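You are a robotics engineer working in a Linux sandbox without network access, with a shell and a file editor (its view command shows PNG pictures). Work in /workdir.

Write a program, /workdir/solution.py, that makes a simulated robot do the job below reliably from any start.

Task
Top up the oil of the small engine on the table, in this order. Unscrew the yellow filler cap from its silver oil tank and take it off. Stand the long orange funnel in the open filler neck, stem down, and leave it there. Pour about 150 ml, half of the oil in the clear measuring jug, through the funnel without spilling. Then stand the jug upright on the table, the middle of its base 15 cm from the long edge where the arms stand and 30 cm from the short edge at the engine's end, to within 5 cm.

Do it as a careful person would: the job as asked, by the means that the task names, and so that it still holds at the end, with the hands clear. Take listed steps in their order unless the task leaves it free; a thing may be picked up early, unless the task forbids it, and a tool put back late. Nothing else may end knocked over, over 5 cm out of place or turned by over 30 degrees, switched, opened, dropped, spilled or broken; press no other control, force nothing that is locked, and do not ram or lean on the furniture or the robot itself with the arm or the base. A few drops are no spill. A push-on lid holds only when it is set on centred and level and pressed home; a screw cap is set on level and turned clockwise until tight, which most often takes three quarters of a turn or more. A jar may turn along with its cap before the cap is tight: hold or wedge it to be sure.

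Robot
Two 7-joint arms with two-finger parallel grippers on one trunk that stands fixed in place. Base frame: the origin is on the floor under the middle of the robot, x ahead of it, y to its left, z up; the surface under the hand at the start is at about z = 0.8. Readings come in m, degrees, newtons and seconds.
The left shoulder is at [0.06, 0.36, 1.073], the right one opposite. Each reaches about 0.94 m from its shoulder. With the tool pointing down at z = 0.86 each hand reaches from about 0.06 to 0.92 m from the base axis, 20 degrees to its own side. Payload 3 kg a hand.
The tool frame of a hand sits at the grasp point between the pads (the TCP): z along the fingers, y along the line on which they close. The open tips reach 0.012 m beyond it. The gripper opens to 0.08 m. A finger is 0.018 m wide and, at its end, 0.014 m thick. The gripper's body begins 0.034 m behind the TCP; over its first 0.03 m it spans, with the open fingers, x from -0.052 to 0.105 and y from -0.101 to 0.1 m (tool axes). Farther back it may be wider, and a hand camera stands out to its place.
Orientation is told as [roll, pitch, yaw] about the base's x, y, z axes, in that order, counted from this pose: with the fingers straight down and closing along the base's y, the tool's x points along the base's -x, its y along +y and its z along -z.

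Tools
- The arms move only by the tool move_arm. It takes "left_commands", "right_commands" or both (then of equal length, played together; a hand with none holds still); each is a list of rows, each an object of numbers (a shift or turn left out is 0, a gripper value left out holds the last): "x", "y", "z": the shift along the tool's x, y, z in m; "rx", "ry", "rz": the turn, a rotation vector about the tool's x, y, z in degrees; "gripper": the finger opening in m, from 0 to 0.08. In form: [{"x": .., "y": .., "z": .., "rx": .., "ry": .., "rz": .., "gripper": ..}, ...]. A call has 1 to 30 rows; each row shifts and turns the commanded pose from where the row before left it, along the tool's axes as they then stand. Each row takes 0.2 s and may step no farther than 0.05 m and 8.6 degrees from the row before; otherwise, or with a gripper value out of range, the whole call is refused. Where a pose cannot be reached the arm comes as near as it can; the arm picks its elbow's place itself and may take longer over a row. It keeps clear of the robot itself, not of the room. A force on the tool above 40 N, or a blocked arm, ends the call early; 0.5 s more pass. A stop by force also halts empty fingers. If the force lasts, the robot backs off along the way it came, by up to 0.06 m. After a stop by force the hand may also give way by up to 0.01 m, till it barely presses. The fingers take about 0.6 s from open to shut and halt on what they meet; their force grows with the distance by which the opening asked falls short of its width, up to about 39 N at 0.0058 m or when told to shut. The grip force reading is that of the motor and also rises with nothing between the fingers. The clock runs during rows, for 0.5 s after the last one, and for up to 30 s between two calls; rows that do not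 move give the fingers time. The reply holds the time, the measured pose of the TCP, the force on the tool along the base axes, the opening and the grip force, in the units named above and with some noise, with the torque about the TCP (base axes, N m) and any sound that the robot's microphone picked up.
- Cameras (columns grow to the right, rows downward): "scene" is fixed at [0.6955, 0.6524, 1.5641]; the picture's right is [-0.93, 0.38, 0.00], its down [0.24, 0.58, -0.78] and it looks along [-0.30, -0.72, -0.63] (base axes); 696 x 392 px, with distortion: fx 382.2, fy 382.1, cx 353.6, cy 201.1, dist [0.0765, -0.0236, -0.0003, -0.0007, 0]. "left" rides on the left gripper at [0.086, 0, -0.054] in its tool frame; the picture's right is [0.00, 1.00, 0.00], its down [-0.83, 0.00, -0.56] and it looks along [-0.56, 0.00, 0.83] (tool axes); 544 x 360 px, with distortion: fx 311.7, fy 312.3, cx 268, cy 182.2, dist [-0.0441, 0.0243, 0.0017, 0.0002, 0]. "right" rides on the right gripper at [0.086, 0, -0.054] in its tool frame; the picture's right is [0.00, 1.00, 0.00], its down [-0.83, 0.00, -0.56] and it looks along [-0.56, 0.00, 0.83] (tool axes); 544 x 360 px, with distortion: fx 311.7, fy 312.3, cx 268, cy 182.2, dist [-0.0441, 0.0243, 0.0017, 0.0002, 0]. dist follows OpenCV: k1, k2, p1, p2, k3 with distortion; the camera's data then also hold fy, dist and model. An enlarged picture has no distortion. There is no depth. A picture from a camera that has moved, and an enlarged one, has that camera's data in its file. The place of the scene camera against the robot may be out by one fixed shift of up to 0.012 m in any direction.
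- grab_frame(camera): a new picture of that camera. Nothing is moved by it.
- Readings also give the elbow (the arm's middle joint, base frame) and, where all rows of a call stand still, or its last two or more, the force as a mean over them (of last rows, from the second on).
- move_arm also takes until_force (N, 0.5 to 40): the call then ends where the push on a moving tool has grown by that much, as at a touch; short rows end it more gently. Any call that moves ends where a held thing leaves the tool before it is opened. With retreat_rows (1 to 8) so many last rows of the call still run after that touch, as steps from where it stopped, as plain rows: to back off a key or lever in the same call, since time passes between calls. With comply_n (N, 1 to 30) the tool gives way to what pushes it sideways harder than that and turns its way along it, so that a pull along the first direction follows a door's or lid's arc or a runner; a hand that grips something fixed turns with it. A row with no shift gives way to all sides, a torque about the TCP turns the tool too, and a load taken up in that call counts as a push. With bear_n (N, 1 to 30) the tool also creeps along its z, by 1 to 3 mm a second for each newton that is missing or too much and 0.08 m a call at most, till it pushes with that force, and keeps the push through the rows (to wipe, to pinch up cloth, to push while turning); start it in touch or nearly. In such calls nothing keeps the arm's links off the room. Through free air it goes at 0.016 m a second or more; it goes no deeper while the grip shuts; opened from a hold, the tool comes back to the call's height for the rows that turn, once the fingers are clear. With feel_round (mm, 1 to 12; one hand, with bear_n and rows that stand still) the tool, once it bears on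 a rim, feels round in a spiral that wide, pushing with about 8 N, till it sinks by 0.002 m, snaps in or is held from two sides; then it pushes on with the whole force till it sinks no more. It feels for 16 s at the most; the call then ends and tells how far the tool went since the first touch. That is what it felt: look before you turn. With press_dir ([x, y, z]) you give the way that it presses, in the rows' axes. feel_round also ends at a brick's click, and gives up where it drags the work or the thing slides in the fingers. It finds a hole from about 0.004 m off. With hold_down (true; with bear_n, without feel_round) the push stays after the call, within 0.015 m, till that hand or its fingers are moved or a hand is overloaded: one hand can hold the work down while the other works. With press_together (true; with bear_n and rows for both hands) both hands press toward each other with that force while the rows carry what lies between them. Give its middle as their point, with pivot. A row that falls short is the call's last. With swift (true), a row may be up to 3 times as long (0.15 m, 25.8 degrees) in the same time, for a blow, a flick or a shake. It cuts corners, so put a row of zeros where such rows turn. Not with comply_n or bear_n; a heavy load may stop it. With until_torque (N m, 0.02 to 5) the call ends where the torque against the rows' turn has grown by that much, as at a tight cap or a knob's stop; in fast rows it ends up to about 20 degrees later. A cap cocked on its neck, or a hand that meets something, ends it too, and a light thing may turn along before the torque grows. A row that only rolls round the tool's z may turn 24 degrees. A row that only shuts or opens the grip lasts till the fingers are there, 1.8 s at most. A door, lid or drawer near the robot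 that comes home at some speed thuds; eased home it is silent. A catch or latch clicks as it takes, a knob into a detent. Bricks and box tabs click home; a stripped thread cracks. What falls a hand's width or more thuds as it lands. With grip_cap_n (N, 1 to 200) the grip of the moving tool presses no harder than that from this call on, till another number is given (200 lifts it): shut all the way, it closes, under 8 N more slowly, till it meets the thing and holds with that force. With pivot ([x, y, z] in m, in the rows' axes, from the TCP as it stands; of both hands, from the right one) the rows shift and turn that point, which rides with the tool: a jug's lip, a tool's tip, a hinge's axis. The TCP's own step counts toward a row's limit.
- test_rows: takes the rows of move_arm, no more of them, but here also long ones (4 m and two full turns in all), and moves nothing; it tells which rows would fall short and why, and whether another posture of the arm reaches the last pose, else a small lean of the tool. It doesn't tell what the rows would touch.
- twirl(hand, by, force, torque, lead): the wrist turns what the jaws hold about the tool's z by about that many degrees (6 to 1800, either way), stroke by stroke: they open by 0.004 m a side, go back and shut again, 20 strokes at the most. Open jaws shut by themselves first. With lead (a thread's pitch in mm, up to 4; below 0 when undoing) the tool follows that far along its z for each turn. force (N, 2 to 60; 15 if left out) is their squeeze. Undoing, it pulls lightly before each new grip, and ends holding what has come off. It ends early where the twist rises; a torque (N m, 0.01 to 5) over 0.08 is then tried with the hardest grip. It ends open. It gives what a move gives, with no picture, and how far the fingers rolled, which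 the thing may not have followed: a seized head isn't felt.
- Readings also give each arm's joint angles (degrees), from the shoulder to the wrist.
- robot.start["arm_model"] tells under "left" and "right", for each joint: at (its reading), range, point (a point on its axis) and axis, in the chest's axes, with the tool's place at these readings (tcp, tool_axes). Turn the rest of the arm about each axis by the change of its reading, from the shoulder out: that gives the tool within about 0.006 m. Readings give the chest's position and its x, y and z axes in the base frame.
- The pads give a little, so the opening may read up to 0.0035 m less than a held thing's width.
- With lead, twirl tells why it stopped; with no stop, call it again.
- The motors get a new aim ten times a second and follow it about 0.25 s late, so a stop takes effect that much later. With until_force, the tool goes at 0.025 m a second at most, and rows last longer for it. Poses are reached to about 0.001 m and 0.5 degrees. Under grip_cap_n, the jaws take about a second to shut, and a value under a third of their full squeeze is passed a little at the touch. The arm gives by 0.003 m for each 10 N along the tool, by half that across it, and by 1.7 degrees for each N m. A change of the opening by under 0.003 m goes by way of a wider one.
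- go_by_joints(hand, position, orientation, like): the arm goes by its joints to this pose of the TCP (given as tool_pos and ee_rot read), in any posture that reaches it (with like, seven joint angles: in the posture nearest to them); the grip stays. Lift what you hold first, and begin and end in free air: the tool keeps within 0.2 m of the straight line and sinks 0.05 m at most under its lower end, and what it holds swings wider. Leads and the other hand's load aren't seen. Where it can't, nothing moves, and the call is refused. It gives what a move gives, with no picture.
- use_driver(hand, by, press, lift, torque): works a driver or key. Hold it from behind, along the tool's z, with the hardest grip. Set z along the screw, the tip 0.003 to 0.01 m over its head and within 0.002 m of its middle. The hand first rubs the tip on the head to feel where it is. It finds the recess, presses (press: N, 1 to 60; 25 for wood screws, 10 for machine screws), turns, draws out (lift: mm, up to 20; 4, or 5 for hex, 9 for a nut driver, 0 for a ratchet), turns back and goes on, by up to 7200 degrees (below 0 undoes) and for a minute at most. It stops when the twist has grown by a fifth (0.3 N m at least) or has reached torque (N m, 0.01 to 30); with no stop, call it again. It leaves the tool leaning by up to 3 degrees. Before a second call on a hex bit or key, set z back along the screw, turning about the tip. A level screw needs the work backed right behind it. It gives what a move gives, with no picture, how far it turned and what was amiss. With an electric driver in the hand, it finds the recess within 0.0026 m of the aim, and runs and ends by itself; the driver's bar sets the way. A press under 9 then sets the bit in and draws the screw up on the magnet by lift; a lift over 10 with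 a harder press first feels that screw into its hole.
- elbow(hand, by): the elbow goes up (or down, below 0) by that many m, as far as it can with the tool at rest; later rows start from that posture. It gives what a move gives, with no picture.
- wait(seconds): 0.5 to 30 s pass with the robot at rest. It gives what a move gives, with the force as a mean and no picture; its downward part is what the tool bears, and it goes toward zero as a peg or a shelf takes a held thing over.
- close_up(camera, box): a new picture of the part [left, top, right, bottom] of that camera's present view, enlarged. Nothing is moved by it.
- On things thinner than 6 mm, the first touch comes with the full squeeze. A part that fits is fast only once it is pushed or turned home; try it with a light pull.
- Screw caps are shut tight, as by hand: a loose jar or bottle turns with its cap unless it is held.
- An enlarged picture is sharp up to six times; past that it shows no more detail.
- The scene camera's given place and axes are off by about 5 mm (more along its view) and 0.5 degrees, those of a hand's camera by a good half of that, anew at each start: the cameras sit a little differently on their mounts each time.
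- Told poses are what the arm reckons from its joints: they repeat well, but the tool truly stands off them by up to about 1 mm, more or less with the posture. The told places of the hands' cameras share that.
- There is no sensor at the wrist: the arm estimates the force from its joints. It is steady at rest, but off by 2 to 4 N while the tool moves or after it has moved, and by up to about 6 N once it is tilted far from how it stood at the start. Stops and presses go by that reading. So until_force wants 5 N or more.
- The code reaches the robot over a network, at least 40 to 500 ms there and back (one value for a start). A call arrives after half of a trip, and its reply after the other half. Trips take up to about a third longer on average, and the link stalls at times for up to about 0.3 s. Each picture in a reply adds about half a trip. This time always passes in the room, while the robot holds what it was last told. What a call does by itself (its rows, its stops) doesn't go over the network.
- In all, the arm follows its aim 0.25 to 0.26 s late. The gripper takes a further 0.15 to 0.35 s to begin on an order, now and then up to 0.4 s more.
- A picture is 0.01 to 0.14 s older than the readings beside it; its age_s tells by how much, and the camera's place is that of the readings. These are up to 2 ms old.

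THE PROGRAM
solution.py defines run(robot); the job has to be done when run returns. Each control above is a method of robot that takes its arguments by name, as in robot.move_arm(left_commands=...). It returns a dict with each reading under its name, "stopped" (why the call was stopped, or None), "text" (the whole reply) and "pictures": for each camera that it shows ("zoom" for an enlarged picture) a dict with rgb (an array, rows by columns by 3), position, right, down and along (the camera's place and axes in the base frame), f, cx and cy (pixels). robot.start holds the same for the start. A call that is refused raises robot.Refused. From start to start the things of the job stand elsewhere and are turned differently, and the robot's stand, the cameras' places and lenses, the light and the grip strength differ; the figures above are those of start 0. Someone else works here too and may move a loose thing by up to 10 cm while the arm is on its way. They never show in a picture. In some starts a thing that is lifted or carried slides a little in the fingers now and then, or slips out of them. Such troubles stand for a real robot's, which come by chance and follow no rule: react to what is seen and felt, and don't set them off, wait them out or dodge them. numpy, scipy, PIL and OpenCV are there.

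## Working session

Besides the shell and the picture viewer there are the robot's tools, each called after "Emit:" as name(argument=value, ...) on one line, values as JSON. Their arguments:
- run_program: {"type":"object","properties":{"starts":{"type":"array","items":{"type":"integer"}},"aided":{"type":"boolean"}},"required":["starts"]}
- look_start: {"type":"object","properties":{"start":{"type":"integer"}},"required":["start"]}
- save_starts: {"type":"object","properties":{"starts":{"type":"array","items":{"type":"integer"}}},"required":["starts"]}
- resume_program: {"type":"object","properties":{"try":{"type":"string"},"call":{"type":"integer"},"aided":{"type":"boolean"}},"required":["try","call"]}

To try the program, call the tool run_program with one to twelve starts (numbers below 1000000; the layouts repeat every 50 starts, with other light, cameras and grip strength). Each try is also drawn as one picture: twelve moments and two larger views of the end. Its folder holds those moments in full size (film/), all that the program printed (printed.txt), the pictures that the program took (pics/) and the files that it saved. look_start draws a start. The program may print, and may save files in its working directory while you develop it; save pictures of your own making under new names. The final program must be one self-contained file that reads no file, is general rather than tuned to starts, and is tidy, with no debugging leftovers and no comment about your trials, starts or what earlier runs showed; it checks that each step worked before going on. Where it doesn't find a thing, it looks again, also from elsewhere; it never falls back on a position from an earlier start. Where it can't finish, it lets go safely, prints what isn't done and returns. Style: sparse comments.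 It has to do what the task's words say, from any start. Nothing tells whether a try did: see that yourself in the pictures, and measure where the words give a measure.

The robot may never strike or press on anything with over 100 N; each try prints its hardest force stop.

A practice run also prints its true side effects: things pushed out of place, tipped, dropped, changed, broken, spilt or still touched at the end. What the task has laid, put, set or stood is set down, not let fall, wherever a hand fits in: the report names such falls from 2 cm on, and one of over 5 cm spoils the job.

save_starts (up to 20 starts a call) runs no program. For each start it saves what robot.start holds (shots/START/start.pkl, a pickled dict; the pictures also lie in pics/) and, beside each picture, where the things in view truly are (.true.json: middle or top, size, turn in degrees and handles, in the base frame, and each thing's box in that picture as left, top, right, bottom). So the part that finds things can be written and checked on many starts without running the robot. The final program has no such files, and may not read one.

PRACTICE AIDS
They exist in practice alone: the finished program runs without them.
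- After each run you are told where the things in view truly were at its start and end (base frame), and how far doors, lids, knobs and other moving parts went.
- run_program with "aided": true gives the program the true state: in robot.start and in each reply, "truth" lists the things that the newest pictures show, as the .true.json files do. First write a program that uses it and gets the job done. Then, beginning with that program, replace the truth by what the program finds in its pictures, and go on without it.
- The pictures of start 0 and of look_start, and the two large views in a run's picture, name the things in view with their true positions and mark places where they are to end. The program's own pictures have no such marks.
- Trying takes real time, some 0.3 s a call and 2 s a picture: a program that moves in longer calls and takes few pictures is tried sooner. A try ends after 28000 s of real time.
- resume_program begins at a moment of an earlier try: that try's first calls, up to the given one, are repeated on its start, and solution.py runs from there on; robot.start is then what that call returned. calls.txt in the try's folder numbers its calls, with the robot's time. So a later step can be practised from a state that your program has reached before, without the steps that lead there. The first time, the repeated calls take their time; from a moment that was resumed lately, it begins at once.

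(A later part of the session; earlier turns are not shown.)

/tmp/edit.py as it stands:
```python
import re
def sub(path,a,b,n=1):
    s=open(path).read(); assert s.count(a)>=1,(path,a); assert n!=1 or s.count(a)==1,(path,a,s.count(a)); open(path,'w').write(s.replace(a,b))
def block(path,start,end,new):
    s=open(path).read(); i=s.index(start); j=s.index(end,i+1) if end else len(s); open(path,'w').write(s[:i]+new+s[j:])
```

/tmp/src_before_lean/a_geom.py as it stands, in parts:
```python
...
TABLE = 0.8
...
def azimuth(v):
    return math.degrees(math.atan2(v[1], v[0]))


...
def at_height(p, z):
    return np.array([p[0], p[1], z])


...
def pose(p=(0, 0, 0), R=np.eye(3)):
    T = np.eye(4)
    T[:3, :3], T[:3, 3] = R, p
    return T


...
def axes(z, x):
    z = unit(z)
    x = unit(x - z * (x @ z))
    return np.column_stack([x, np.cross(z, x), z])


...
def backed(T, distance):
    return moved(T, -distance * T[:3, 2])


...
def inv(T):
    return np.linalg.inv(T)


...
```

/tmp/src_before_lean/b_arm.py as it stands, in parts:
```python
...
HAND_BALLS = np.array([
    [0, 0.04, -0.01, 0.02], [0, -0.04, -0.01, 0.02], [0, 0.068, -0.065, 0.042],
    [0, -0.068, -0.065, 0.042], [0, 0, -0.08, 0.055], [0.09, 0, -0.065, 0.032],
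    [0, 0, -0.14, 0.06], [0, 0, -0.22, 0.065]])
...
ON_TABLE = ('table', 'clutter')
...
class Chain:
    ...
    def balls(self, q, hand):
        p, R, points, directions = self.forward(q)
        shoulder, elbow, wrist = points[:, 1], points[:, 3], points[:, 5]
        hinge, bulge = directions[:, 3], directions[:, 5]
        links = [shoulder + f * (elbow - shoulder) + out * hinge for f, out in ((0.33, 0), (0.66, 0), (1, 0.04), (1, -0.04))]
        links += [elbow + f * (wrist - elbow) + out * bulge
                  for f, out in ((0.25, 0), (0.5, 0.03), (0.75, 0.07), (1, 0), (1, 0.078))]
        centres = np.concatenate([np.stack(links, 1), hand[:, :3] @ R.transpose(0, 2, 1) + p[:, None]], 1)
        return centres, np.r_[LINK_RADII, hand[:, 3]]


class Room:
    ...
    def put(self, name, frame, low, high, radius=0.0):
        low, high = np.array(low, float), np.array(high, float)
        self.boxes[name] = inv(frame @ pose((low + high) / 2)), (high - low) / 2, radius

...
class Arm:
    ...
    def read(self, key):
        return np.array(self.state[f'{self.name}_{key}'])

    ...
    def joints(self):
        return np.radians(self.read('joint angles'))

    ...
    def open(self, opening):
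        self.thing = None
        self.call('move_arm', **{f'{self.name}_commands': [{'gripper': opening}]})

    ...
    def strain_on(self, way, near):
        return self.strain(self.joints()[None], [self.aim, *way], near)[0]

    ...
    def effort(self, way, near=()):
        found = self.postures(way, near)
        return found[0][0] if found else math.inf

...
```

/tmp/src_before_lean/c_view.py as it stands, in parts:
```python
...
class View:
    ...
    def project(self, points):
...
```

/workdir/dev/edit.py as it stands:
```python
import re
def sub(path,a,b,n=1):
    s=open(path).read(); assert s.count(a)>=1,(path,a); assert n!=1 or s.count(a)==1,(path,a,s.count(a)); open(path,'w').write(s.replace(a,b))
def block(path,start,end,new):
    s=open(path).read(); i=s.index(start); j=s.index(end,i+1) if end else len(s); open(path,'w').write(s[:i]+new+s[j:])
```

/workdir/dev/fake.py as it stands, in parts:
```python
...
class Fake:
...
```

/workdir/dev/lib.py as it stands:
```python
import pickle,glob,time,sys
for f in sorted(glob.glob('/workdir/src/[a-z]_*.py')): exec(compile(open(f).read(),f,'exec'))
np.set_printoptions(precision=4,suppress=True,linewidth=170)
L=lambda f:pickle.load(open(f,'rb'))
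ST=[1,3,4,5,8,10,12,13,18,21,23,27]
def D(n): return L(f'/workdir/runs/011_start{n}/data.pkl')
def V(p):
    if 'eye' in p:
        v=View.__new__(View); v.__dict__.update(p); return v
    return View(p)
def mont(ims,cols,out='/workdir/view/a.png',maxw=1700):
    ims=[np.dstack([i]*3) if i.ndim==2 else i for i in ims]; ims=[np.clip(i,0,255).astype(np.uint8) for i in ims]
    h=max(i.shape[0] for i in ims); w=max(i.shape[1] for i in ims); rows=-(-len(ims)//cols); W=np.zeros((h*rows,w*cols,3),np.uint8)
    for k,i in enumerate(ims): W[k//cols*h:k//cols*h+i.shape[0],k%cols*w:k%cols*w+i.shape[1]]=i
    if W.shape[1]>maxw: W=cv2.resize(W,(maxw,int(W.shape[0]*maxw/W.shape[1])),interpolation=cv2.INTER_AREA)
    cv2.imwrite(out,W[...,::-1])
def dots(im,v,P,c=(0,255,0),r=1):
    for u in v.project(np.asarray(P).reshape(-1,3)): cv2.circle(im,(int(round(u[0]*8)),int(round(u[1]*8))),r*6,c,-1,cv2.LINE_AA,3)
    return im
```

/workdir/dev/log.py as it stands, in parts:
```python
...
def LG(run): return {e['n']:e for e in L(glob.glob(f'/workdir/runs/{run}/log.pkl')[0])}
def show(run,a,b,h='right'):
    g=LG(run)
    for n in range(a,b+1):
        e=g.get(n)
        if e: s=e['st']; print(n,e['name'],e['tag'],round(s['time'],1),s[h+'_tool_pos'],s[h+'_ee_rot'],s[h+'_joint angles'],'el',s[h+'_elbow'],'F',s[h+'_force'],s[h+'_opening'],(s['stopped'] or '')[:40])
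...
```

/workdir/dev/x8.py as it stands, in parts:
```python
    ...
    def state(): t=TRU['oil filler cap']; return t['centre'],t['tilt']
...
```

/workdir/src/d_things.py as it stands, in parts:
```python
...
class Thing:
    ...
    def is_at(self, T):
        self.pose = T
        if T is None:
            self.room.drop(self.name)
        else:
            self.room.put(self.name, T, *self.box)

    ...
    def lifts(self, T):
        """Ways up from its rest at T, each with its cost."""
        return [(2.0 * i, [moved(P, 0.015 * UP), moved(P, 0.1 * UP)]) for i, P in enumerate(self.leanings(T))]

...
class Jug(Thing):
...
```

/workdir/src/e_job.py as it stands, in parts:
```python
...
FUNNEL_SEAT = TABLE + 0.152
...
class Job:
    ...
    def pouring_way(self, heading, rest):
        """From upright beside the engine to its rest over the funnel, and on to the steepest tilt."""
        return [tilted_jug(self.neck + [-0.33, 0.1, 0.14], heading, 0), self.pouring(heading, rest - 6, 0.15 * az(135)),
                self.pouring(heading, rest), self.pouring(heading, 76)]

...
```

Emit:
run_program(starts=[206,223,116,114,207,203,208,220,222,224], aided=true)

```text
start 206: the program ran to its end; ended at 305 s after 146 calls; force stops 0; side effects: none; picture: runs/039_start206/film.png
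truly, at the start (base frame, m): engine oil sump middle [0.66, -0.32, 0.94], turned -90.0 degrees; long funnel middle [0.584, 0.093, 0.824], turned 118.0 degrees; oil filler neck top [0.7, -0.32, 0.947], turned -90.0 degrees; measuring jug middle [0.426, -0.161, 0.872], turned 32.0 degrees; table front strip top [0.305, 0.2, 0.8], turned -90.0 degrees; oil filler cap middle [0.7, -0.32, 1.021], turned -90.0 degrees
truly, at the end (base frame, m): engine oil sump middle [0.66, -0.32, 0.94], turned -90.0 degrees; long funnel middle [0.697, -0.315, 1.075], turned 124.0 degrees; oil filler neck top [0.7, -0.32, 0.947], turned -90.0 degrees; measuring jug middle [0.344, -0.31, 0.872], turned -26.0 degrees; table front strip top [0.305, 0.2, 0.8], turned -90.0 degrees
truly, parts that move: throttle lever turns from 0 (shut) to 40 (open) degrees: -0 at the start, -0 to -0 on the way, -0 at the end; choke lever turns from 0 (shut) to 40 (open) degrees: -0 at the start, -0 to -0 on the way, -0 at the end; air filter latch turns from 0 (shut) to 90 (open) degrees: 0 at the start, 0 to 0 on the way, 0 at the end; air filter lid turns from 0 (shut) to 105 (open) degrees: -0 at the start, -0 to -0 on the way, -0 at the end; oil drain valve turns from 0 (shut) to 90 (open) degrees: 0 at the start, 0 to 0 on the way, 0 at the end; flywheel turns from 0 (shut) to 360 (open) degrees: 0 at the start, 0 to 0 on the way, 0 at the end; release button slides from 0 (shut) to 4 (open) mm: -0 at the start, -0 to -0 on the way, -0 at the end; battery master switch turns from 0 (shut) to 90 (open) degrees: 0 at the start, 0 to 0 on the way, 0 at the end
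20-59 t=110 unscrew True
70-77 t=151 take (True, 'right', 'funnel', 0.0288)
78-93 t=185 insert True
  lean 22 scale 92.7
  slide 111 take True [ 0.4  0.8 -0.4]
102-111 t=218 take (True, 'right', 'jug', 0.0035)
end 146 304.5 poured 154 [np.float64(0.8923), np.float64(0.9012), np.float64(0.9071)]

start 223: the program ran to its end; ended at 312 s after 167 calls; force stops 0; side effects: none; picture: runs/039_start223/film.png
truly, at the start (base frame, m): engine oil sump middle [0.71, -0.27, 0.94], turned -90.0 degrees; long funnel middle [0.634, 0.142, 0.824], turned 118.0 degrees; oil filler neck top [0.75, -0.27, 0.947], turned -90.0 degrees; measuring jug middle [0.462, -0.227, 0.872], turned -73.0 degrees; table front strip top [0.355, 0.25, 0.8], turned -90.0 degrees; air filter latch middle [0.837, -0.478, 1.131], turned to 0.0 degrees (shut 0.0, open 90.0)
truly, at the end (base frame, m): engine oil sump middle [0.71, -0.27, 0.94], turned -90.0 degrees; long funnel middle [0.747, -0.265, 1.075], turned 124.0 degrees; oil filler neck top [0.75, -0.27, 0.947], turned -90.0 degrees; measuring jug middle [0.397, -0.24, 0.872], turned 1.0 degrees; table front strip top [0.355, 0.25, 0.8], turned -90.0 degrees
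truly, parts that move: air filter latch turns from 0 (shut) to 90 (open) degrees: 0 at the start, 0 to 0 on the way, 0 at the end; throttle lever turns from 0 (shut) to 40 (open) degrees: -0 at the start, -0 to -0 on the way, -0 at the end; air filter lid turns from 0 (shut) to 105 (open) degrees: -0 at the start, -0 to -0 on the way, -0 at the end; choke lever turns from 0 (shut) to 40 (open) degrees: -0 at the start, -0 to -0 on the way, -0 at the end; oil drain valve turns from 0 (shut) to 90 (open) degrees: 0 at the start, 0 to 0 on the way, 0 at the end; flywheel turns from 0 (shut) to 360 (open) degrees: 0 at the start, 0 to 0 on the way, 0 at the end; battery master switch turns from 0 (shut) to 90 (open) degrees: 0 at the start, 0 to 0 on the way, 0 at the end; release button slides from 0 (shut) to 4 (open) mm: -0 at the start, -0 to -0 on the way, -0 at the end
20-59 t=92 unscrew True
70-77 t=127 take (True, 'right', 'funnel', 0.0289)
78-93 t=157 insert True
  lean 0 scale 89.7
  slide 113 take True [-2.2  0.   0. ]
103-113 t=201 take (True, 'left', 'jug', 0.0034)
  lean 22 scale 90.6
  slide 133 take True [0.4 7.2 0.4]
124-133 t=240 take (True, 'right', 'jug', 0.0027)
end 167 312.1 poured 153 [np.float64(0.8904), np.float64(0.8988), np.float64(0.9051)]

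start 116: the program ran to its end; ended at 343 s after 165 calls; force stops 0; side effects: none; picture: runs/039_start116/film.png
truly, at the start (base frame, m): engine oil sump middle [0.66, -0.27, 0.94], turned -90.0 degrees; long funnel middle [0.584, 0.143, 0.824], turned 118.0 degrees; oil filler neck top [0.7, -0.27, 0.947], turned -90.0 degrees; measuring jug middle [0.297, -0.105, 0.872], turned 144.0 degrees; table front strip top [0.305, 0.25, 0.8], turned -90.0 degrees; air filter latch middle [0.787, -0.478, 1.131], turned to 0.0 degrees (shut 0.0, open 90.0); throttle lever middle [0.798, -0.347, 1.127], turned to -0.0 degrees (shut 0.0, open 40.0); oil filler cap middle [0.7, -0.27, 1.021], turned -90.0 degrees; sooty spark plug middle [0.799, -0.27, 1.15], turned -90.0 degrees; air filter lid middle [0.831, -0.438, 1.118], turned to -0.0 degrees (shut 0.0, open 105.0); choke lever middle [0.798, -0.366, 1.047], turned to -0.0 degrees (shut 0.0, open 40.0); release button middle [0.652, -0.505, 0.928], slid to -0.0 (shut 0.0, open 0.004); oil drain valve middle [0.608, -0.316, 0.894], turned to 0.0 degrees (shut 0.0, open 90.0)
truly, at the end (base frame, m): engine oil sump middle [0.66, -0.27, 0.94], turned -90.0 degrees; long funnel middle [0.696, -0.265, 1.074], turned 135.0 degrees; oil filler neck top [0.7, -0.27, 0.947], turned -90.0 degrees; measuring jug middle [0.344, -0.23, 0.872], turned 25.0 degrees; table front strip top [0.305, 0.25, 0.8], turned -90.0 degrees
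truly, parts that move: air filter latch turns from 0 (shut) to 90 (open) degrees: 0 at the start, 0 to 0 on the way, 0 at the end; throttle lever turns from 0 (shut) to 40 (open) degrees: -0 at the start, -0 to -0 on the way, -0 at the end; air filter lid turns from 0 (shut) to 105 (open) degrees: -0 at the start, -0 to -0 on the way, -0 at the end; choke lever turns from 0 (shut) to 40 (open) degrees: -0 at the start, -0 to -0 on the way, -0 at the end; release button slides from 0 (shut) to 4 (open) mm: -0 at the start, -0 to -0 on the way, -0 at the end; oil drain valve turns from 0 (shut) to 90 (open) degrees: 0 at the start, 0 to 0 on the way, 0 at the end; flywheel turns from 0 (shut) to 360 (open) degrees: 0 at the start, 0 to 0 on the way, 0 at the end; battery master switch turns from 0 (shut) to 90 (open) degrees: 0 at the start, 0 to 0 on the way, 0 at the end
20-59 t=108 unscrew True
70-77 t=146 take (True, 'right', 'funnel', 0.0291)
  see_funnel 84 insert ([-1.0, 3.0, 8.0], 0.8)
78-93 t=178 insert True
  lean 12 scale 94.5
103-112 t=224 take (True, 'right', 'jug', 0.0027)
  lean 22 scale 93.9
121-130 t=262 take (True, 'right', 'jug', 0.003)
end 165 343.2 poured 150 [np.float64(0.8952), np.float64(0.9037), np.float64(0.9097)]

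start 114: the program ran to its end; ended at 319 s after 145 calls; force stops 0; side effects: none; picture: runs/039_start114/film.png
truly, at the start (base frame, m): engine oil sump middle [0.66, -0.22, 0.94], turned -90.0 degrees; long funnel middle [0.584, 0.193, 0.824], turned 118.0 degrees; oil filler neck top [0.7, -0.22, 0.947], turned -90.0 degrees; measuring jug middle [0.29, 0.031, 0.872], turned 122.0 degrees; table front strip top [0.305, 0.3, 0.8], turned -90.0 degrees; air filter latch middle [0.787, -0.428, 1.131], turned to 0.0 degrees (shut 0.0, open 90.0); throttle lever middle [0.798, -0.297, 1.127], turned to -0.0 degrees (shut 0.0, open 40.0); oil filler cap middle [0.7, -0.22, 1.021], turned -90.0 degrees; sooty spark plug middle [0.799, -0.22, 1.15], turned -90.0 degrees; air filter lid middle [0.831, -0.388, 1.118], turned to -0.0 degrees (shut 0.0, open 105.0); choke lever middle [0.798, -0.316, 1.047], turned to -0.0 degrees (shut 0.0, open 40.0)
truly, at the end (base frame, m): engine oil sump middle [0.66, -0.22, 0.94], turned -90.0 degrees; long funnel middle [0.697, -0.215, 1.075], turned 116.0 degrees; oil filler neck top [0.7, -0.22, 0.947], turned -90.0 degrees; measuring jug middle [0.351, -0.187, 0.872], turned 25.0 degrees; table front strip top [0.305, 0.3, 0.8], turned -90.0 degrees
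truly, parts that move: air filter latch turns from 0 (shut) to 90 (open) degrees: 0 at the start, 0 to 0 on the way, 0 at the end; throttle lever turns from 0 (shut) to 40 (open) degrees: -0 at the start, -0 to -0 on the way, -0 at the end; air filter lid turns from 0 (shut) to 105 (open) degrees: -0 at the start, -0 to -0 on the way, -0 at the end; choke lever turns from 0 (shut) to 40 (open) degrees: -0 at the start, -0 to -0 on the way, -0 at the end; oil drain valve turns from 0 (shut) to 90 (open) degrees: 0 at the start, 0 to 0 on the way, 0 at the end; release button slides from 0 (shut) to 4 (open) mm: -0 at the start, -0 to -0 on the way, -0 at the end; flywheel turns from 0 (shut) to 360 (open) degrees: 0 at the start, 0 to 0 on the way, 0 at the end; battery master switch turns from 0 (shut) to 90 (open) degrees: 0 at the start, 0 to 0 on the way, 0 at the end
19-58 t=115 unscrew True
68-75 t=157 take (True, 'right', 'funnel', 0.0297)
76-92 t=193 insert True
  lean 12 scale 95.8
101-111 t=230 take (True, 'right', 'jug', 0.0027)
end 145 318.5 poured 154 [np.float64(0.8898), np.float64(0.8984), np.float64(0.9046)]

start 207: the program ran to its end; ended at 390 s after 190 calls; force stops 0; side effects: none; picture: runs/039_start207/film.png
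truly, at the start (base frame, m): engine oil sump middle [0.66, -0.27, 0.94], turned -90.0 degrees; long funnel middle [0.584, 0.143, 0.824], turned 118.0 degrees; oil filler neck top [0.7, -0.27, 0.947], turned -90.0 degrees; measuring jug middle [0.302, -0.074, 0.872], turned -93.0 degrees; table front strip top [0.305, 0.25, 0.8], turned -90.0 degrees; air filter latch middle [0.787, -0.478, 1.131], turned to 0.0 degrees (shut 0.0, open 90.0); throttle lever middle [0.798, -0.347, 1.127], turned to -0.0 degrees (shut 0.0, open 40.0); air filter lid middle [0.831, -0.438, 1.118], turned to -0.0 degrees (shut 0.0, open 105.0); sooty spark plug middle [0.799, -0.27, 1.15], turned -90.0 degrees; oil filler cap middle [0.7, -0.27, 1.021], turned -90.0 degrees; choke lever middle [0.798, -0.366, 1.047], turned to -0.0 degrees (shut 0.0, open 40.0); release button middle [0.652, -0.505, 0.928], slid to -0.0 (shut 0.0, open 0.004); oil drain valve middle [0.608, -0.316, 0.894], turned to 0.0 degrees (shut 0.0, open 90.0)
truly, at the end (base frame, m): engine oil sump middle [0.66, -0.27, 0.94], turned -90.0 degrees; long funnel middle [0.698, -0.264, 1.075], turned 117.0 degrees; oil filler neck top [0.7, -0.27, 0.947], turned -90.0 degrees; measuring jug middle [0.349, -0.237, 0.872], turned 1.0 degrees; table front strip top [0.305, 0.25, 0.8], turned -90.0 degrees
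truly, parts that move: air filter latch turns from 0 (shut) to 90 (open) degrees: 0 at the start, 0 to 0 on the way, 0 at the end; throttle lever turns from 0 (shut) to 40 (open) degrees: -0 at the start, -0 to -0 on the way, -0 at the end; air filter lid turns from 0 (shut) to 105 (open) degrees: -0 at the start, -0 to -0 on the way, -0 at the end; choke lever turns from 0 (shut) to 40 (open) degrees: -0 at the start, -0 to -0 on the way, -0 at the end; release button slides from 0 (shut) to 4 (open) mm: -0 at the start, -0 to -0 on the way, -0 at the end; oil drain valve turns from 0 (shut) to 90 (open) degrees: 0 at the start, 0 to 0 on the way, 0 at the end; flywheel turns from 0 (shut) to 360 (open) degrees: 0 at the start, 0 to 0 on the way, 0 at the end; battery master switch turns from 0 (shut) to 90 (open) degrees: 0 at the start, 0 to 0 on the way, 0 at the end
20-59 t=101 unscrew True
  stop 61 108.6 set_down move_arm stopped in row 19 (right hand): the held thing left the tool; the commanded pose is now the measured one
  snd 61 ['heard: thud']
The cap slipped out of the hand.
72-79 t=138 take (True, 'right', 'funnel', 0.029)
80-95 t=168 insert True
  lean 22 scale 89.1
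  slide 115 take False [-2.6 40.6  0.4]
  slide 116 set_down False [-2.6 40.6  0.4]
  slide 118 set_down False [-1.6 44.8 -0.8]
105-122 t=232 take (False, 'left', 'jug', 0.0042)
  lean 22 scale 89.3
  slide 137 take True [ 0.8  3.4 -0.4]
127-137 t=271 take (True, 'left', 'jug', 0.004)
  lean 0 scale 93.1
147-156 t=311 take (True, 'right', 'jug', 0.0032)
end 190 389.6 poured 151 [np.float64(0.892), np.float64(0.9008), np.float64(0.9065)]

start 203: the program ran to its end; ended at 296 s after 163 calls; force stops 0; side effects: none; picture: runs/039_start203/film.png
truly, at the start (base frame, m): engine oil sump middle [0.76, -0.17, 0.94], turned -90.0 degrees; long funnel middle [0.684, 0.243, 0.824], turned 118.0 degrees; oil filler neck top [0.8, -0.17, 0.947], turned -90.0 degrees; measuring jug middle [0.485, -0.012, 0.872], turned 145.0 degrees; table front strip top [0.405, 0.35, 0.8], turned -90.0 degrees
truly, at the end (base frame, m): engine oil sump middle [0.76, -0.17, 0.94], turned -90.0 degrees; long funnel middle [0.803, -0.165, 1.075], turned 88.0 degrees; oil filler neck top [0.8, -0.17, 0.947], turned -90.0 degrees; measuring jug middle [0.445, -0.128, 0.872], turned 45.0 degrees; table front strip top [0.405, 0.35, 0.8], turned -90.0 degrees
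truly, parts that move: throttle lever turns from 0 (shut) to 40 (open) degrees: -0 at the start, -0 to -0 on the way, -0 at the end; air filter latch turns from 0 (shut) to 90 (open) degrees: 0 at the start, 0 to 0 on the way, 0 at the end; air filter lid turns from 0 (shut) to 105 (open) degrees: -0 at the start, -0 to -0 on the way, -0 at the end; choke lever turns from 0 (shut) to 40 (open) degrees: -0 at the start, -0 to -0 on the way, -0 at the end; oil drain valve turns from 0 (shut) to 90 (open) degrees: 0 at the start, 0 to 0 on the way, 0 at the end; release button slides from 0 (shut) to 4 (open) mm: -0 at the start, -0 to -0 on the way, -0 at the end; flywheel turns from 0 (shut) to 360 (open) degrees: 0 at the start, 0 to 0 on the way, 0 at the end; battery master switch turns from 0 (shut) to 90 (open) degrees: 0 at the start, 0 to 0 on the way, 0 at the end
19-58 t=91 unscrew True
70-77 t=134 take (True, 'left', 'funnel', 0.0291)
  stop 80 140.6 set_down move_arm stopped in row 16 (left hand): the arm was blocked (forearm on something outside); the commanded pose is now the measured one
85-92 t=164 take (True, 'right', 'funnel', 0.0293)
93-109 t=194 insert True
  see_funnel 112 stand_funnel ([-6.0, 1.0, -4.0], 4.3)
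  lean 22 scale 90.6
119-128 t=223 take (True, 'right', 'jug', 0.0029)
end 163 296.3 poured 154 [np.float64(0.8955), np.float64(0.9037), np.float64(0.9103)]

start 208: the program ran to its end; ended at 278 s after 152 calls; force stops 0; side effects: none; picture: runs/039_start208/film.png
truly, at the start (base frame, m): engine oil sump middle [0.71, -0.22, 0.94], turned -90.0 degrees; long funnel middle [0.634, 0.192, 0.824], turned 118.0 degrees; oil filler neck top [0.75, -0.22, 0.947], turned -90.0 degrees; measuring jug middle [0.359, -0.013, 0.872], turned -129.0 degrees; table front strip top [0.355, 0.3, 0.8], turned -90.0 degrees; air filter latch middle [0.837, -0.428, 1.131], turned to 0.0 degrees (shut 0.0, open 90.0); throttle lever middle [0.848, -0.297, 1.127], turned to -0.0 degrees (shut 0.0, open 40.0); oil filler cap middle [0.75, -0.22, 1.021], turned -90.0 degrees; air filter lid middle [0.881, -0.388, 1.118], turned to -0.0 degrees (shut 0.0, open 105.0); sooty spark plug middle [0.849, -0.22, 1.15], turned -90.0 degrees; release button middle [0.702, -0.455, 0.928], slid to -0.0 (shut 0.0, open 0.004); choke lever middle [0.848, -0.316, 1.047], turned to -0.0 degrees (shut 0.0, open 40.0); oil drain valve middle [0.658, -0.266, 0.894], turned to 0.0 degrees (shut 0.0, open 90.0)
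truly, at the end (base frame, m): engine oil sump middle [0.71, -0.22, 0.94], turned -90.0 degrees; long funnel middle [0.745, -0.214, 1.075], turned 125.0 degrees; oil filler neck top [0.75, -0.22, 0.947], turned -90.0 degrees; measuring jug middle [0.388, -0.178, 0.872], turned 42.0 degrees; table front strip top [0.355, 0.3, 0.8], turned -90.0 degrees
truly, parts that move: air filter latch turns from 0 (shut) to 90 (open) degrees: 0 at the start, 0 to 0 on the way, 0 at the end; throttle lever turns from 0 (shut) to 40 (open) degrees: -0 at the start, -0 to -0 on the way, -0 at the end; air filter lid turns from 0 (shut) to 105 (open) degrees: -0 at the start, -0 to -0 on the way, -0 at the end; release button slides from 0 (shut) to 4 (open) mm: -0 at the start, -0 to -0 on the way, -0 at the end; choke lever turns from 0 (shut) to 40 (open) degrees: -0 at the start, -0 to -0 on the way, -0 at the end; oil drain valve turns from 0 (shut) to 90 (open) degrees: 0 at the start, 0 to 0 on the way, 0 at the end; flywheel turns from 0 (shut) to 360 (open) degrees: 0 at the start, 0 to 0 on the way, 0 at the end; battery master switch turns from 0 (shut) to 90 (open) degrees: 0 at the start, 0 to 0 on the way, 0 at the end
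19-64 t=105 unscrew True
75-82 t=139 take (True, 'right', 'funnel', 0.029)
  see_funnel 89 insert ([-12.0, 4.0, 3.0], 2.9)
83-98 t=169 insert True
  lean 22 scale 91.5
106-116 t=198 take (True, 'right', 'jug', 0.0037)
end 152 278.1 poured 146 [np.float64(0.8965), np.float64(0.9045), np.float64(0.9106)]

start 220: the program ran to its end; ended at 262 s after 147 calls; force stops 0; side effects: none; picture: runs/039_start220/film.png
truly, at the start (base frame, m): engine oil sump middle [0.71, -0.27, 0.94], turned -90.0 degrees; long funnel middle [0.634, 0.143, 0.824], turned 118.0 degrees; oil filler neck top [0.75, -0.27, 0.947], turned -90.0 degrees; measuring jug middle [0.398, -0.118, 0.872], turned 105.0 degrees; table front strip top [0.355, 0.25, 0.8], turned -90.0 degrees; oil filler cap middle [0.75, -0.27, 1.021], turned -90.0 degrees; oil drain valve middle [0.658, -0.316, 0.894], turned to 0.0 degrees (shut 0.0, open 90.0); throttle lever middle [0.848, -0.347, 1.127], turned to -0.0 degrees (shut 0.0, open 40.0); air filter latch middle [0.838, -0.478, 1.131], turned to 0.0 degrees (shut 0.0, open 90.0)
truly, at the end (base frame, m): engine oil sump middle [0.71, -0.27, 0.94], turned -90.0 degrees; long funnel middle [0.746, -0.266, 1.075], turned 129.0 degrees; oil filler neck top [0.75, -0.27, 0.947], turned -90.0 degrees; measuring jug middle [0.4, -0.241, 0.872], turned 0.0 degrees; table front strip top [0.355, 0.25, 0.8], turned -90.0 degrees
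truly, parts that move: oil drain valve turns from 0 (shut) to 90 (open) degrees: 0 at the start, 0 to 0 on the way, 0 at the end; throttle lever turns from 0 (shut) to 40 (open) degrees: -0 at the start, -0 to -0 on the way, -0 at the end; air filter latch turns from 0 (shut) to 90 (open) degrees: 0 at the start, 0 to 0 on the way, 0 at the end; air filter lid turns from 0 (shut) to 105 (open) degrees: -0 at the start, -0 to -0 on the way, -0 at the end; choke lever turns from 0 (shut) to 40 (open) degrees: -0 at the start, -0 to -0 on the way, -0 at the end; flywheel turns from 0 (shut) to 360 (open) degrees: 0 at the start, 0 to 0 on the way, 0 at the end; battery master switch turns from 0 (shut) to 90 (open) degrees: 0 at the start, 0 to 0 on the way, 0 at the end; release button slides from 0 (shut) to 4 (open) mm: -0 at the start, -0 to -0 on the way, -0 at the end
21-60 t=98 unscrew True
71-78 t=132 take (True, 'right', 'funnel', 0.0291)
79-94 t=162 insert True
  lean 22 scale 93.5
  slide 112 take True [ 0.8  9.  -1.2]
103-112 t=190 take (True, 'right', 'jug', 0.0027)
  slide 114 pour_oil True [0.  8.6 0. ]
end 147 262.4 poured 153 [np.float64(0.8929), np.float64(0.9014), np.float64(0.9076)]

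start 222: the program ran to its end; ended at 258 s after 145 calls; force stops 0; side effects: none; picture: runs/039_start222/film.png
truly, at the start (base frame, m): engine oil sump middle [0.71, -0.22, 0.94], turned -90.0 degrees; long funnel middle [0.634, 0.192, 0.824], turned 118.0 degrees; oil filler neck top [0.75, -0.22, 0.947], turned -90.0 degrees; measuring jug middle [0.445, -0.102, 0.872], turned -159.0 degrees; table front strip top [0.355, 0.3, 0.8], turned -90.0 degrees; air filter latch middle [0.837, -0.428, 1.131], turned to 0.0 degrees (shut 0.0, open 90.0); throttle lever middle [0.848, -0.297, 1.127], turned to -0.0 degrees (shut 0.0, open 40.0); oil filler cap middle [0.75, -0.22, 1.021], turned -90.0 degrees; sooty spark plug middle [0.849, -0.22, 1.15], turned -90.0 degrees; air filter lid middle [0.881, -0.388, 1.118], turned to -0.0 degrees (shut 0.0, open 105.0); choke lever middle [0.848, -0.316, 1.047], turned to -0.0 degrees (shut 0.0, open 40.0); release button middle [0.702, -0.455, 0.928], slid to -0.0 (shut 0.0, open 0.004)
truly, at the end (base frame, m): engine oil sump middle [0.71, -0.22, 0.94], turned -90.0 degrees; long funnel middle [0.746, -0.215, 1.074], turned 122.0 degrees; oil filler neck top [0.75, -0.22, 0.947], turned -90.0 degrees; measuring jug middle [0.395, -0.183, 0.872], turned 45.0 degrees; table front strip top [0.355, 0.3, 0.8], turned -90.0 degrees
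truly, parts that move: air filter latch turns from 0 (shut) to 90 (open) degrees: 0 at the start, 0 to 0 on the way, 0 at the end; throttle lever turns from 0 (shut) to 40 (open) degrees: -0 at the start, -0 to -0 on the way, -0 at the end; air filter lid turns from 0 (shut) to 105 (open) degrees: -0 at the start, -0 to -0 on the way, -0 at the end; choke lever turns from 0 (shut) to 40 (open) degrees: -0 at the start, -0 to -0 on the way, -0 at the end; release button slides from 0 (shut) to 4 (open) mm: -0 at the start, -0 to -0 on the way, -0 at the end; oil drain valve turns from 0 (shut) to 90 (open) degrees: 0 at the start, 0 to 0 on the way, 0 at the end; flywheel turns from 0 (shut) to 360 (open) degrees: 0 at the start, 0 to 0 on the way, 0 at the end; battery master switch turns from 0 (shut) to 90 (open) degrees: 0 at the start, 0 to 0 on the way, 0 at the end
19-58 t=90 unscrew True
68-75 t=123 take (True, 'right', 'funnel', 0.029)
76-91 t=152 insert True
  lean 22 scale 90.5
100-110 t=182 take (True, 'right', 'jug', 0.0029)
  slide 137 set_down True [ 0.   0.4 -0.8]
end 145 258.4 poured 151 [np.float64(0.893), np.float64(0.9016), np.float64(0.9075)]

start 224: the program ran to its end; ended at 316 s after 173 calls; force stops 0; side effects: none; picture: runs/039_start224/film.png
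truly, at the start (base frame, m): engine oil sump middle [0.66, -0.32, 0.94], turned -90.0 degrees; long funnel middle [0.584, 0.093, 0.824], turned 118.0 degrees; oil filler neck top [0.7, -0.32, 0.947], turned -90.0 degrees; measuring jug middle [0.378, -0.156, 0.872], turned -142.0 degrees; table front strip top [0.305, 0.2, 0.8], turned -90.0 degrees; throttle lever middle [0.798, -0.397, 1.127], turned to -0.0 degrees (shut 0.0, open 40.0); sooty spark plug middle [0.799, -0.32, 1.15], turned -90.0 degrees; oil filler cap middle [0.7, -0.32, 1.021], turned -90.0 degrees; air filter latch middle [0.788, -0.528, 1.131], turned to 0.0 degrees (shut 0.0, open 90.0)
truly, at the end (base frame, m): engine oil sump middle [0.66, -0.32, 0.94], turned -90.0 degrees; long funnel middle [0.697, -0.315, 1.074], turned 119.0 degrees; oil filler neck top [0.7, -0.32, 0.947], turned -90.0 degrees; measuring jug middle [0.348, -0.296, 0.872], turned -2.0 degrees; table front strip top [0.305, 0.2, 0.8], turned -90.0 degrees
truly, parts that move: throttle lever turns from 0 (shut) to 40 (open) degrees: -0 at the start, -0 to -0 on the way, -0 at the end; air filter latch turns from 0 (shut) to 90 (open) degrees: 0 at the start, 0 to 0 on the way, 0 at the end; air filter lid turns from 0 (shut) to 105 (open) degrees: -0 at the start, -0 to -0 on the way, -0 at the end; choke lever turns from 0 (shut) to 40 (open) degrees: -0 at the start, -0 to -0 on the way, -0 at the end; oil drain valve turns from 0 (shut) to 90 (open) degrees: 0 at the start, 0 to 0 on the way, 0 at the end; flywheel turns from 0 (shut) to 360 (open) degrees: 0 at the start, 0 to 0 on the way, 0 at the end; release button slides from 0 (shut) to 4 (open) mm: -0 at the start, -0 to -0 on the way, -0 at the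 end; battery master switch turns from 0 (shut) to 90 (open) degrees: 0 at the start, 0 to 0 on the way, 0 at the end
20-59 t=92 unscrew True
  stop 63 102.4 set_down move_arm stopped in row 8 (right hand): the held thing left the tool; the commanded pose is now the measured one
The cap slipped out of the hand.
75-82 t=129 take (True, 'right', 'funnel', 0.0288)
83-98 t=160 insert True
  lean 22 scale 96.0
108-118 t=202 take (True, 'left', 'jug', 0.0029)
  lean 22 scale 87.8
  slide 138 take True [-2.2  0.4  0. ]
129-138 t=241 take (True, 'right', 'jug', 0.0036)
end 173 316.1 poured 153 [np.float64(0.8929), np.float64(0.9014), np.float64(0.9076)]
```

```bash
cd /workdir && python3 - <<'E'
exec(open('/workdir/dev/log.py').read()); exec(open('/workdir/dev/fake.py').read())
show('039_start203',77,83,'left')
g=LG('039_start203')
for n in range(76,84): print(n,{k[:8]:(t['centre'],t['yaw'],t['tilt']) for k,t in g[n]['truth'].items() if k in('long funnel','measuring jug')})
r=Fake(3); job=Job(r); ch=job.left.chain
for n in (79,80):
    c,rad=ch.balls(np.radians(g[n]['st']['left_joint angles'])[None],HAND_BALLS); print(np.c_[c[0],rad][4:9].round(3))
print(); show('039_start207',149,155)
E
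ls runs/039_start203/film; grep -n "" runs/039_start203/calls.txt | sed -n 79,82p
```

```text
77 move_arm take 133.7 [0.6885, 0.2411, 0.9273] [21.0, -8.4, 28.3] [-117.6, -46.4, 123.0, 97.8, 18.4, 62.7, 32.7] el [0.242, 0.1619, 1.2581] F [0.0, 0.5, 0.0] 0.0291 
78 move_arm set_down 135.9 [0.6343, 0.1746, 0.8678] [20.1, -8.5, 3.2] [-107.7, -41.9, 127.3, 114.3, 16.0, 41.7, 19.3] el [0.1981, 0.1431, 1.2748] F [0.4, 0.2, 0.2] 0.0289 
79 move_arm set_down 136.9 [0.6346, 0.1745, 0.8494] [20.1, -8.5, 3.2] [-109.0, -43.9, 128.9, 114.0, 17.4, 40.2, 19.0] el [0.204, 0.138, 1.265] F [0.0, 0.4, -1.1] 0.0289 
80 move_arm set_down 140.6 [0.638, 0.1732, 0.8342] [19.3, -9.2, 3.1] [-111.2, -44.7, 131.6, 113.8, 17.7, 37.5, 19.3] el [0.2122, 0.1391, 1.2589] F [-0.6, 0.6, 0.0] 0.0289 stopped in row 16 (left hand): the arm w
81 move_arm set_down 141.6 [0.6379, 0.1737, 0.8343] [19.6, -9.0, 3.1] [-111.2, -44.8, 131.4, 113.6, 17.6, 37.9, 19.4] el [0.2122, 0.1391, 1.2589] F [0.0, 0.6, -0.4] 0.0479 
82 move_arm set_down 143.8 [0.6171, 0.1198, 0.9829] [19.6, -9.0, 3.1] [-95.7, -32.4, 117.6, 110.3, 8.5, 55.6, 25.2] el [0.1533, 0.167, 1.3192] F [-0.4, 0.8, -0.3] 0.0479 
83 go_by_joints look_at 147.4 [0.2995, 0.5499, 1.3005] [0.3, 0.0, 0.0] [-76.2, -46.5, 20.8, 121.7, 15.1, 102.3, -58.1] el [0.0459, 0.182, 1.3461] F [-0.5, 0.9, 0.1] 0.0479 
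76 {'long fun': ([0.683, 0.246, 0.824], 116.0, 81), 'measurin': ([0.485, -0.012, 0.872], 145.0, 0)}
77 {'long fun': ([0.683, 0.246, 0.924], 116.0, 81), 'measurin': ([0.485, -0.012, 0.872], 145.0, 0)}
78 {'long fun': ([0.632, 0.181, 0.864], 92.0, 81), 'measurin': ([0.485, -0.012, 0.872], 145.0, 0)}
79 {'long fun': ([0.632, 0.181, 0.845], 92.0, 81), 'measurin': ([0.485, -0.012, 0.872], 145.0, 0)}
80 {'long fun': ([0.636, 0.18, 0.83], 92.0, 80), 'measurin': ([0.485, -0.012, 0.873], 145.0, 0)}
81 {'long fun': ([0.632, 0.188, 0.82], 93.0, 81), 'measurin': ([0.485, -0.012, 0.873], 145.0, 0)}
82 {'long fun': ([0.632, 0.188, 0.82], 93.0, 81), 'measurin': ([0.485, -0.012, 0.872], 145.0, 0)}
83 {'long fun': ([0.632, 0.188, 0.82], 93.0, 81), 'measurin': ([0.485, -0.012, 0.872], 145.0, 0)}
[[0.285 0.135 1.208 0.072]
 [0.372 0.158 1.163 0.066]
 [0.461 0.191 1.122 0.05 ]
 [0.525 0.124 1.039 0.06 ]
 [0.543 0.194 1.068 0.06 ]]
[[0.29  0.135 1.2   0.072]
 [0.376 0.159 1.152 0.066]
 [0.463 0.192 1.107 0.05 ]
 [0.526 0.126 1.023 0.06 ]
 [0.544 0.196 1.051 0.06 ]]

149 go_by_joints take 301.6 [0.3611, -0.0305, 1.0434] [-3.3, 0.1, -59.4] [-14.7, -26.7, 57.8, 136.4, 25.6, 64.5, 86.5] el [-0.022, -0.2661, 1.3749] F [-1.3, 1.4, -1.7] 0.035 
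150 grab_frame take 301.6 [0.3611, -0.0305, 1.0434] [-3.3, 0.1, -59.4] [-14.7, -26.7, 57.8, 136.4, 25.6, 64.5, 86.5] el [-0.022, -0.2661, 1.3749] F [-1.3, 1.4, -1.7] 0.035 
151 move_arm take 303.6 [0.3596, -0.0358, 0.9843] [-3.4, 0.1, -58.9] [-17.4, -21.1, 63.5, 141.7, 24.5, 54.2, 87.3] el [0.006, -0.2659, 1.381] F [0.8, 1.0, -0.3] 0.035 
152 move_arm take 307.2 [0.357, -0.0373, 0.9141] [-3.4, 0.1, -58.9] [-31.0, -8.1, 79.3, 146.0, 14.3, 39.6, 95.5] el [0.077, -0.2751, 1.3879] F [-1.0, -1.4, -0.5] 0.035 
153 move_arm take 308.7 [0.3565, -0.0372, 0.9146] [-3.7, 0.2, -58.9] [-30.8, -8.1, 79.1, 145.9, 14.4, 40.0, 95.4] el [0.0761, -0.275, 1.3878] F [-1.2, -0.7, -0.8] 0.0032 
154 grab_frame take 308.7 [0.3565, -0.0372, 0.9146] [-3.7, 0.2, -58.9] [-30.8, -8.1, 79.1, 145.9, 14.4, 40.0, 95.4] el [0.0761, -0.275, 1.3878] F [-1.2, -0.7, -0.8] 0.0032 
155 move_arm take 311.3 [0.3566, -0.0372, 1.0141] [-3.0, 0.2, -58.8] [-13.9, -25.3, 58.8, 140.4, 26.0, 59.3, 85.9] el [-0.0171, -0.2679, 1.377] F [0.6, -0.8, -7.1] 0.0031 
00_0s.png
01_19s.png
02_36s.png
03_60s.png
04_77s.png
05_99s.png
06_119s.png
07_142s.png
08_169s.png
09_211s.png
10_253s.png
11_296s.png
79:79 136.9 s move_arm
80:80 140.6 s move_arm
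81:81 141.6 s move_arm
82:82 143.8 s move_arm
```

```bash
cd /workdir && python3 -c "
import cv2
im=cv2.imread('runs/039_start203/film/07_142s.png'); print(im.shape); cv2.imwrite('view/a.png',cv2.resize(im[:, im.shape[1]//4:],None,fx=1.8,fy=1.8,interpolation=cv2.INTER_CUBIC))"; python3 - <<'E'
exec(open('/workdir/dev/log.py').read())
print(LG('039_start203')[80]['text'][:900])
E
```

```text
(400, 640, 3)
time: 140.6
left_tool_pos: [0.638, 0.1732, 0.8342]
left_ee_rot: [19.3, -9.2, 3.1]
left_force: [-0.6, 0.6, 0.0]
left_torque: [-0.21, 0.0, -0.14]
left_opening: 0.0289
left_grip_force: 40.6
left_joint angles: [-111.2, -44.7, 131.6, 113.8, 17.7, 37.5, 19.3]
left_elbow: [0.2122, 0.1391, 1.2589]
right_tool_pos: [0.2996, -0.5499, 1.2998]
right_ee_rot: [0.1, 0.1, -0.1]
right_force: [-0.5, 0.3, 1.0]
right_torque: [-0.04, 0.22, -0.21]
right_opening: 0.0581
right_grip_force: 0.1
right_joint angles: [21.6, -54.2, -29.8, 120.4, -25.0, 108.3, -5.0]
right_elbow: [-0.124, -0.4772, 1.316]
left joints allow a turn about the tool's z of: [250.0, -120.0]
the left forearm leant on something, up to 48 N
chest position: [-0.0004, 0.0002, 1.0729]
chest axes: [[1.0, 0.0, 0.0003], [0.0, 1.0, -0.0001], [-0.0003, 0.0001, 1.0]]
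hardest press of base, trunk or arm so far: 47 N
stops so far: 1
stopped in row 16 (left 
```

View /workdir/view/a.png

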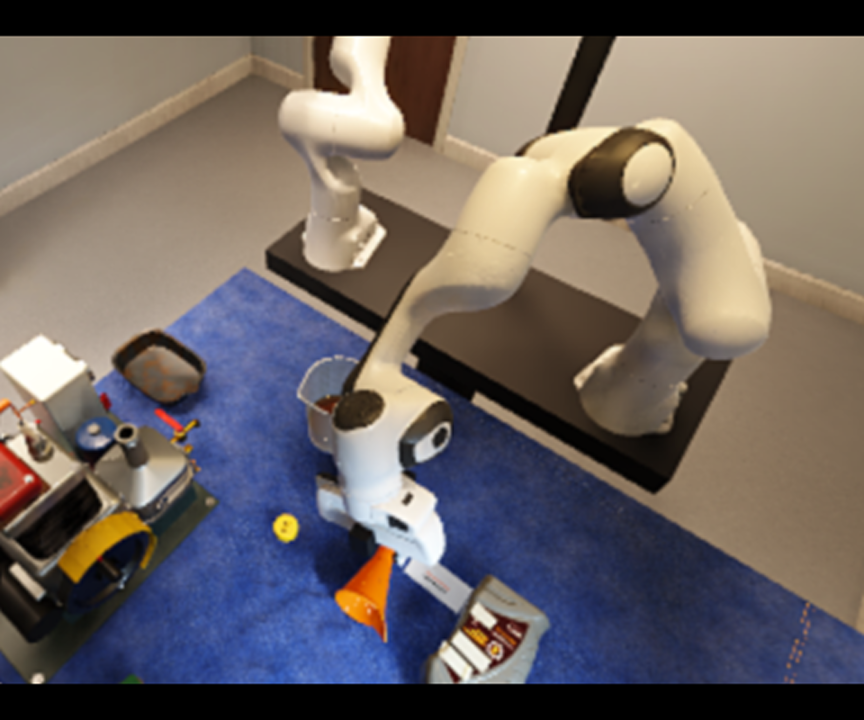

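```bash
cd /workdir && cat > /tmp/f.py <<'E'
exec(open('/workdir/dev/log.py').read()); exec(open('/workdir/dev/fake.py').read())
r=Fake(3); job=Job(r)
for a in (job.left,job.right):
    print(a.name,np.round(np.degrees(a.chain.at)),'\n',a.chain.axes.round(2)[[3,5]])
import json
run='039_start203'; g=LG(run)
cam=json.load(open(f'runs/{run}/pics/000_scene.json')); 
sv=pickle.load(open('shots/3/start.pkl','rb'))['pictures']['scene']; sv=dict(sv); sv.update({k:v for k,v in cam.items() if k in sv}); v=View(sv)
ims=[]
for f,n in (('07_142s',81),('04_77s',48),('00_0s',0)):
    im=cv2.imread(f'runs/{run}/film/{f}.png')[20:380,:,::-1]; im=np.ascontiguousarray(cv2.resize(im,(696*2,392*2)))
    if n: t=int(f.split('_')[1][:-1]); n=min(g,key=lambda k:abs(g[k]['st']['time']-t)); st=g[n]['st']
    else: st=pickle.load(open('shots/3/start.pkl','rb')); continue
    for a in (job.left,job.right):
        c,rad=a.chain.balls(np.radians(st[a.name+'_joint angles'])[None],HAND_BALLS)
        for i,(p,q) in enumerate(zip(c[0][:9],rad)):
            d=(p-v.eye)@v.pose[:3,2]; u=v.project(p)*2; cv2.circle(im,(int(u[0]),int(u[1])),int(2*q*v.f[0]/d),(255,0,0) if i in(5,6,8) else (0,255,0),1)
    ims.append(im[:,300:1300] if n>70 else im[:,200:1000])
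mont(ims,2)
E
python3 /tmp/f.py
```

```text
left [ 19. -12.   8.  90.   2. 102.  28.] 
 [[0.46 0.89 0.03]
 [0.46 0.89 0.  ]]
right [ 5.  1. -0. 81. -0. 98.  5.] 
 [[-0.08  1.    0.  ]
 [-0.08  1.   -0.  ]]
```

View /workdir/view/a.png

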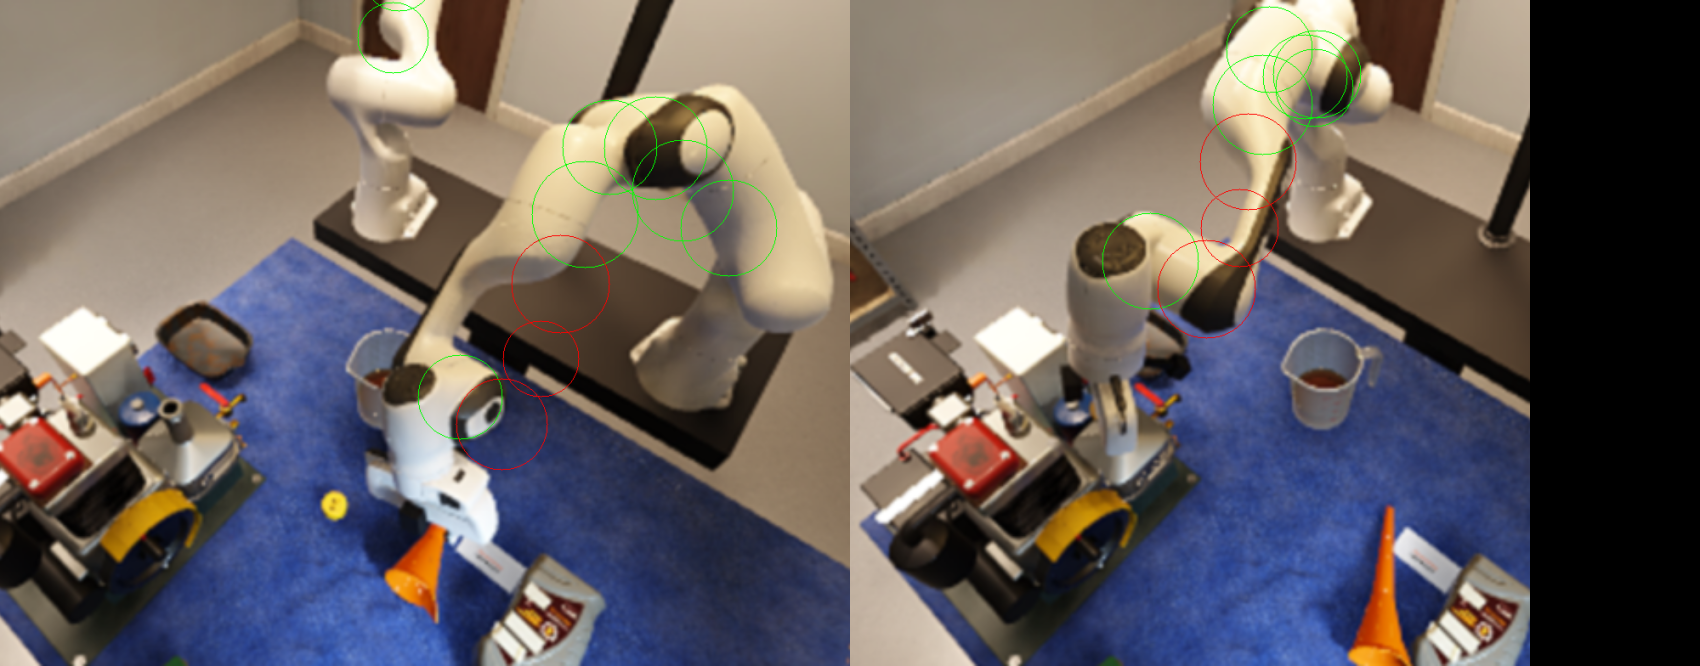

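```bash
cd /workdir && python3 - <<'E'
exec(open('/workdir/dev/edit.py').read())
sub('src/b_arm.py',"hinge, bulge = directions[:, 3], directions[:, 5]","hinge, bulge = directions[:, 3], -np.sign(self.points[1, 1]) * directions[:, 5]  # the arms are mirror images")
E
cat > /tmp/f.py <<'E'
exec(open('/workdir/dev/log.py').read()); exec(open('/workdir/dev/fake.py').read())
for run,n,h in (('039_start207',154,'right'),('039_start114',109,'right'),('039_start116',110,'right'),('039_start223',111,'left')):
    g=LG(run); r=Fake(1); job=Job(r); arm=getattr(job,h)
    arm.state.update(g[n]['st']); arm.aim=arm.pose(); job.neck=g[n]['neck']
    base = pose(at_height(job.neck, TABLE))
    job.room.put('engine', base, [0.07, -0.25, 0], [0.3, 0.12, 0.39]); job.room.put('tank', base, [-0.1, -0.28, 0], [0.07, 0.08, 0.2]); job.room.put('neck', base, [0, 0, 0], [0, 0, 0.21], 0.02)
    job.funnel.is_at(pose(at_height(job.neck,FUNNEL_SEAT)))
    G=Jug.grasps[0]; J=arm.aim@inv(G); print(run,J[:3,3],azimuth(J[:3,0]),np.degrees(arm.joints()))
    on=[T@G for T in job.pouring_way(45,48)]
    for c,l in job.jug.lifts(J):
        l=[P@G for P in l]; print('  ',[round(float(arm.strain_on(l+on[:k],ON_TABLE)),1) for k in (0,1,4)],round(float(arm.effort([backed(J@G,0.13),J@G]+l+on,ON_TABLE)),1))
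print(np.degrees(arm.chain.low),np.degrees(arm.chain.high))
E
python3 /tmp/f.py
```

```text
039_start207 [ 0.3081 -0.0659  0.8009] -2.8994825316458828 [-30.8  -8.1  79.1 145.9  14.4  40.   95.4]
   [inf, inf, inf] 0.7
   [inf, inf, inf] 0.7
   [0.0, 0.0, 0.4] 0.7
039_start114 [0.299  0.0187 0.8005] 122.2 [-28.6  31.6  91.9 144.2 -49.6  49.   34.9]
   [inf, inf, inf] 2.8
   [1.0, 1.0, 1.0] 0.6
   [0.0, 0.0, 0.4] 0.6
039_start116 [ 0.3085 -0.1127  0.8005] 145.29948254189117 [114.  -62.5 -73.2 166.1 -70.9  67.7  11.7]
   [inf, inf, inf] inf
   [inf, inf, inf] 5.0
   [2.6, 2.6, 3.0] 3.3
039_start223 [ 0.4614 -0.2124  0.8004] -72.70036410684679 [ 49.   50.3   7.3  64.7  -5.   68.9 -73. ]
   [inf, inf, inf] inf
   [inf, inf, inf] inf
   [0.8, 0.8, inf] inf
[-161.  -96. -161.   31. -161.  -30. -206.] [161.  96. 161. 171. 161. 176. 116.]
```

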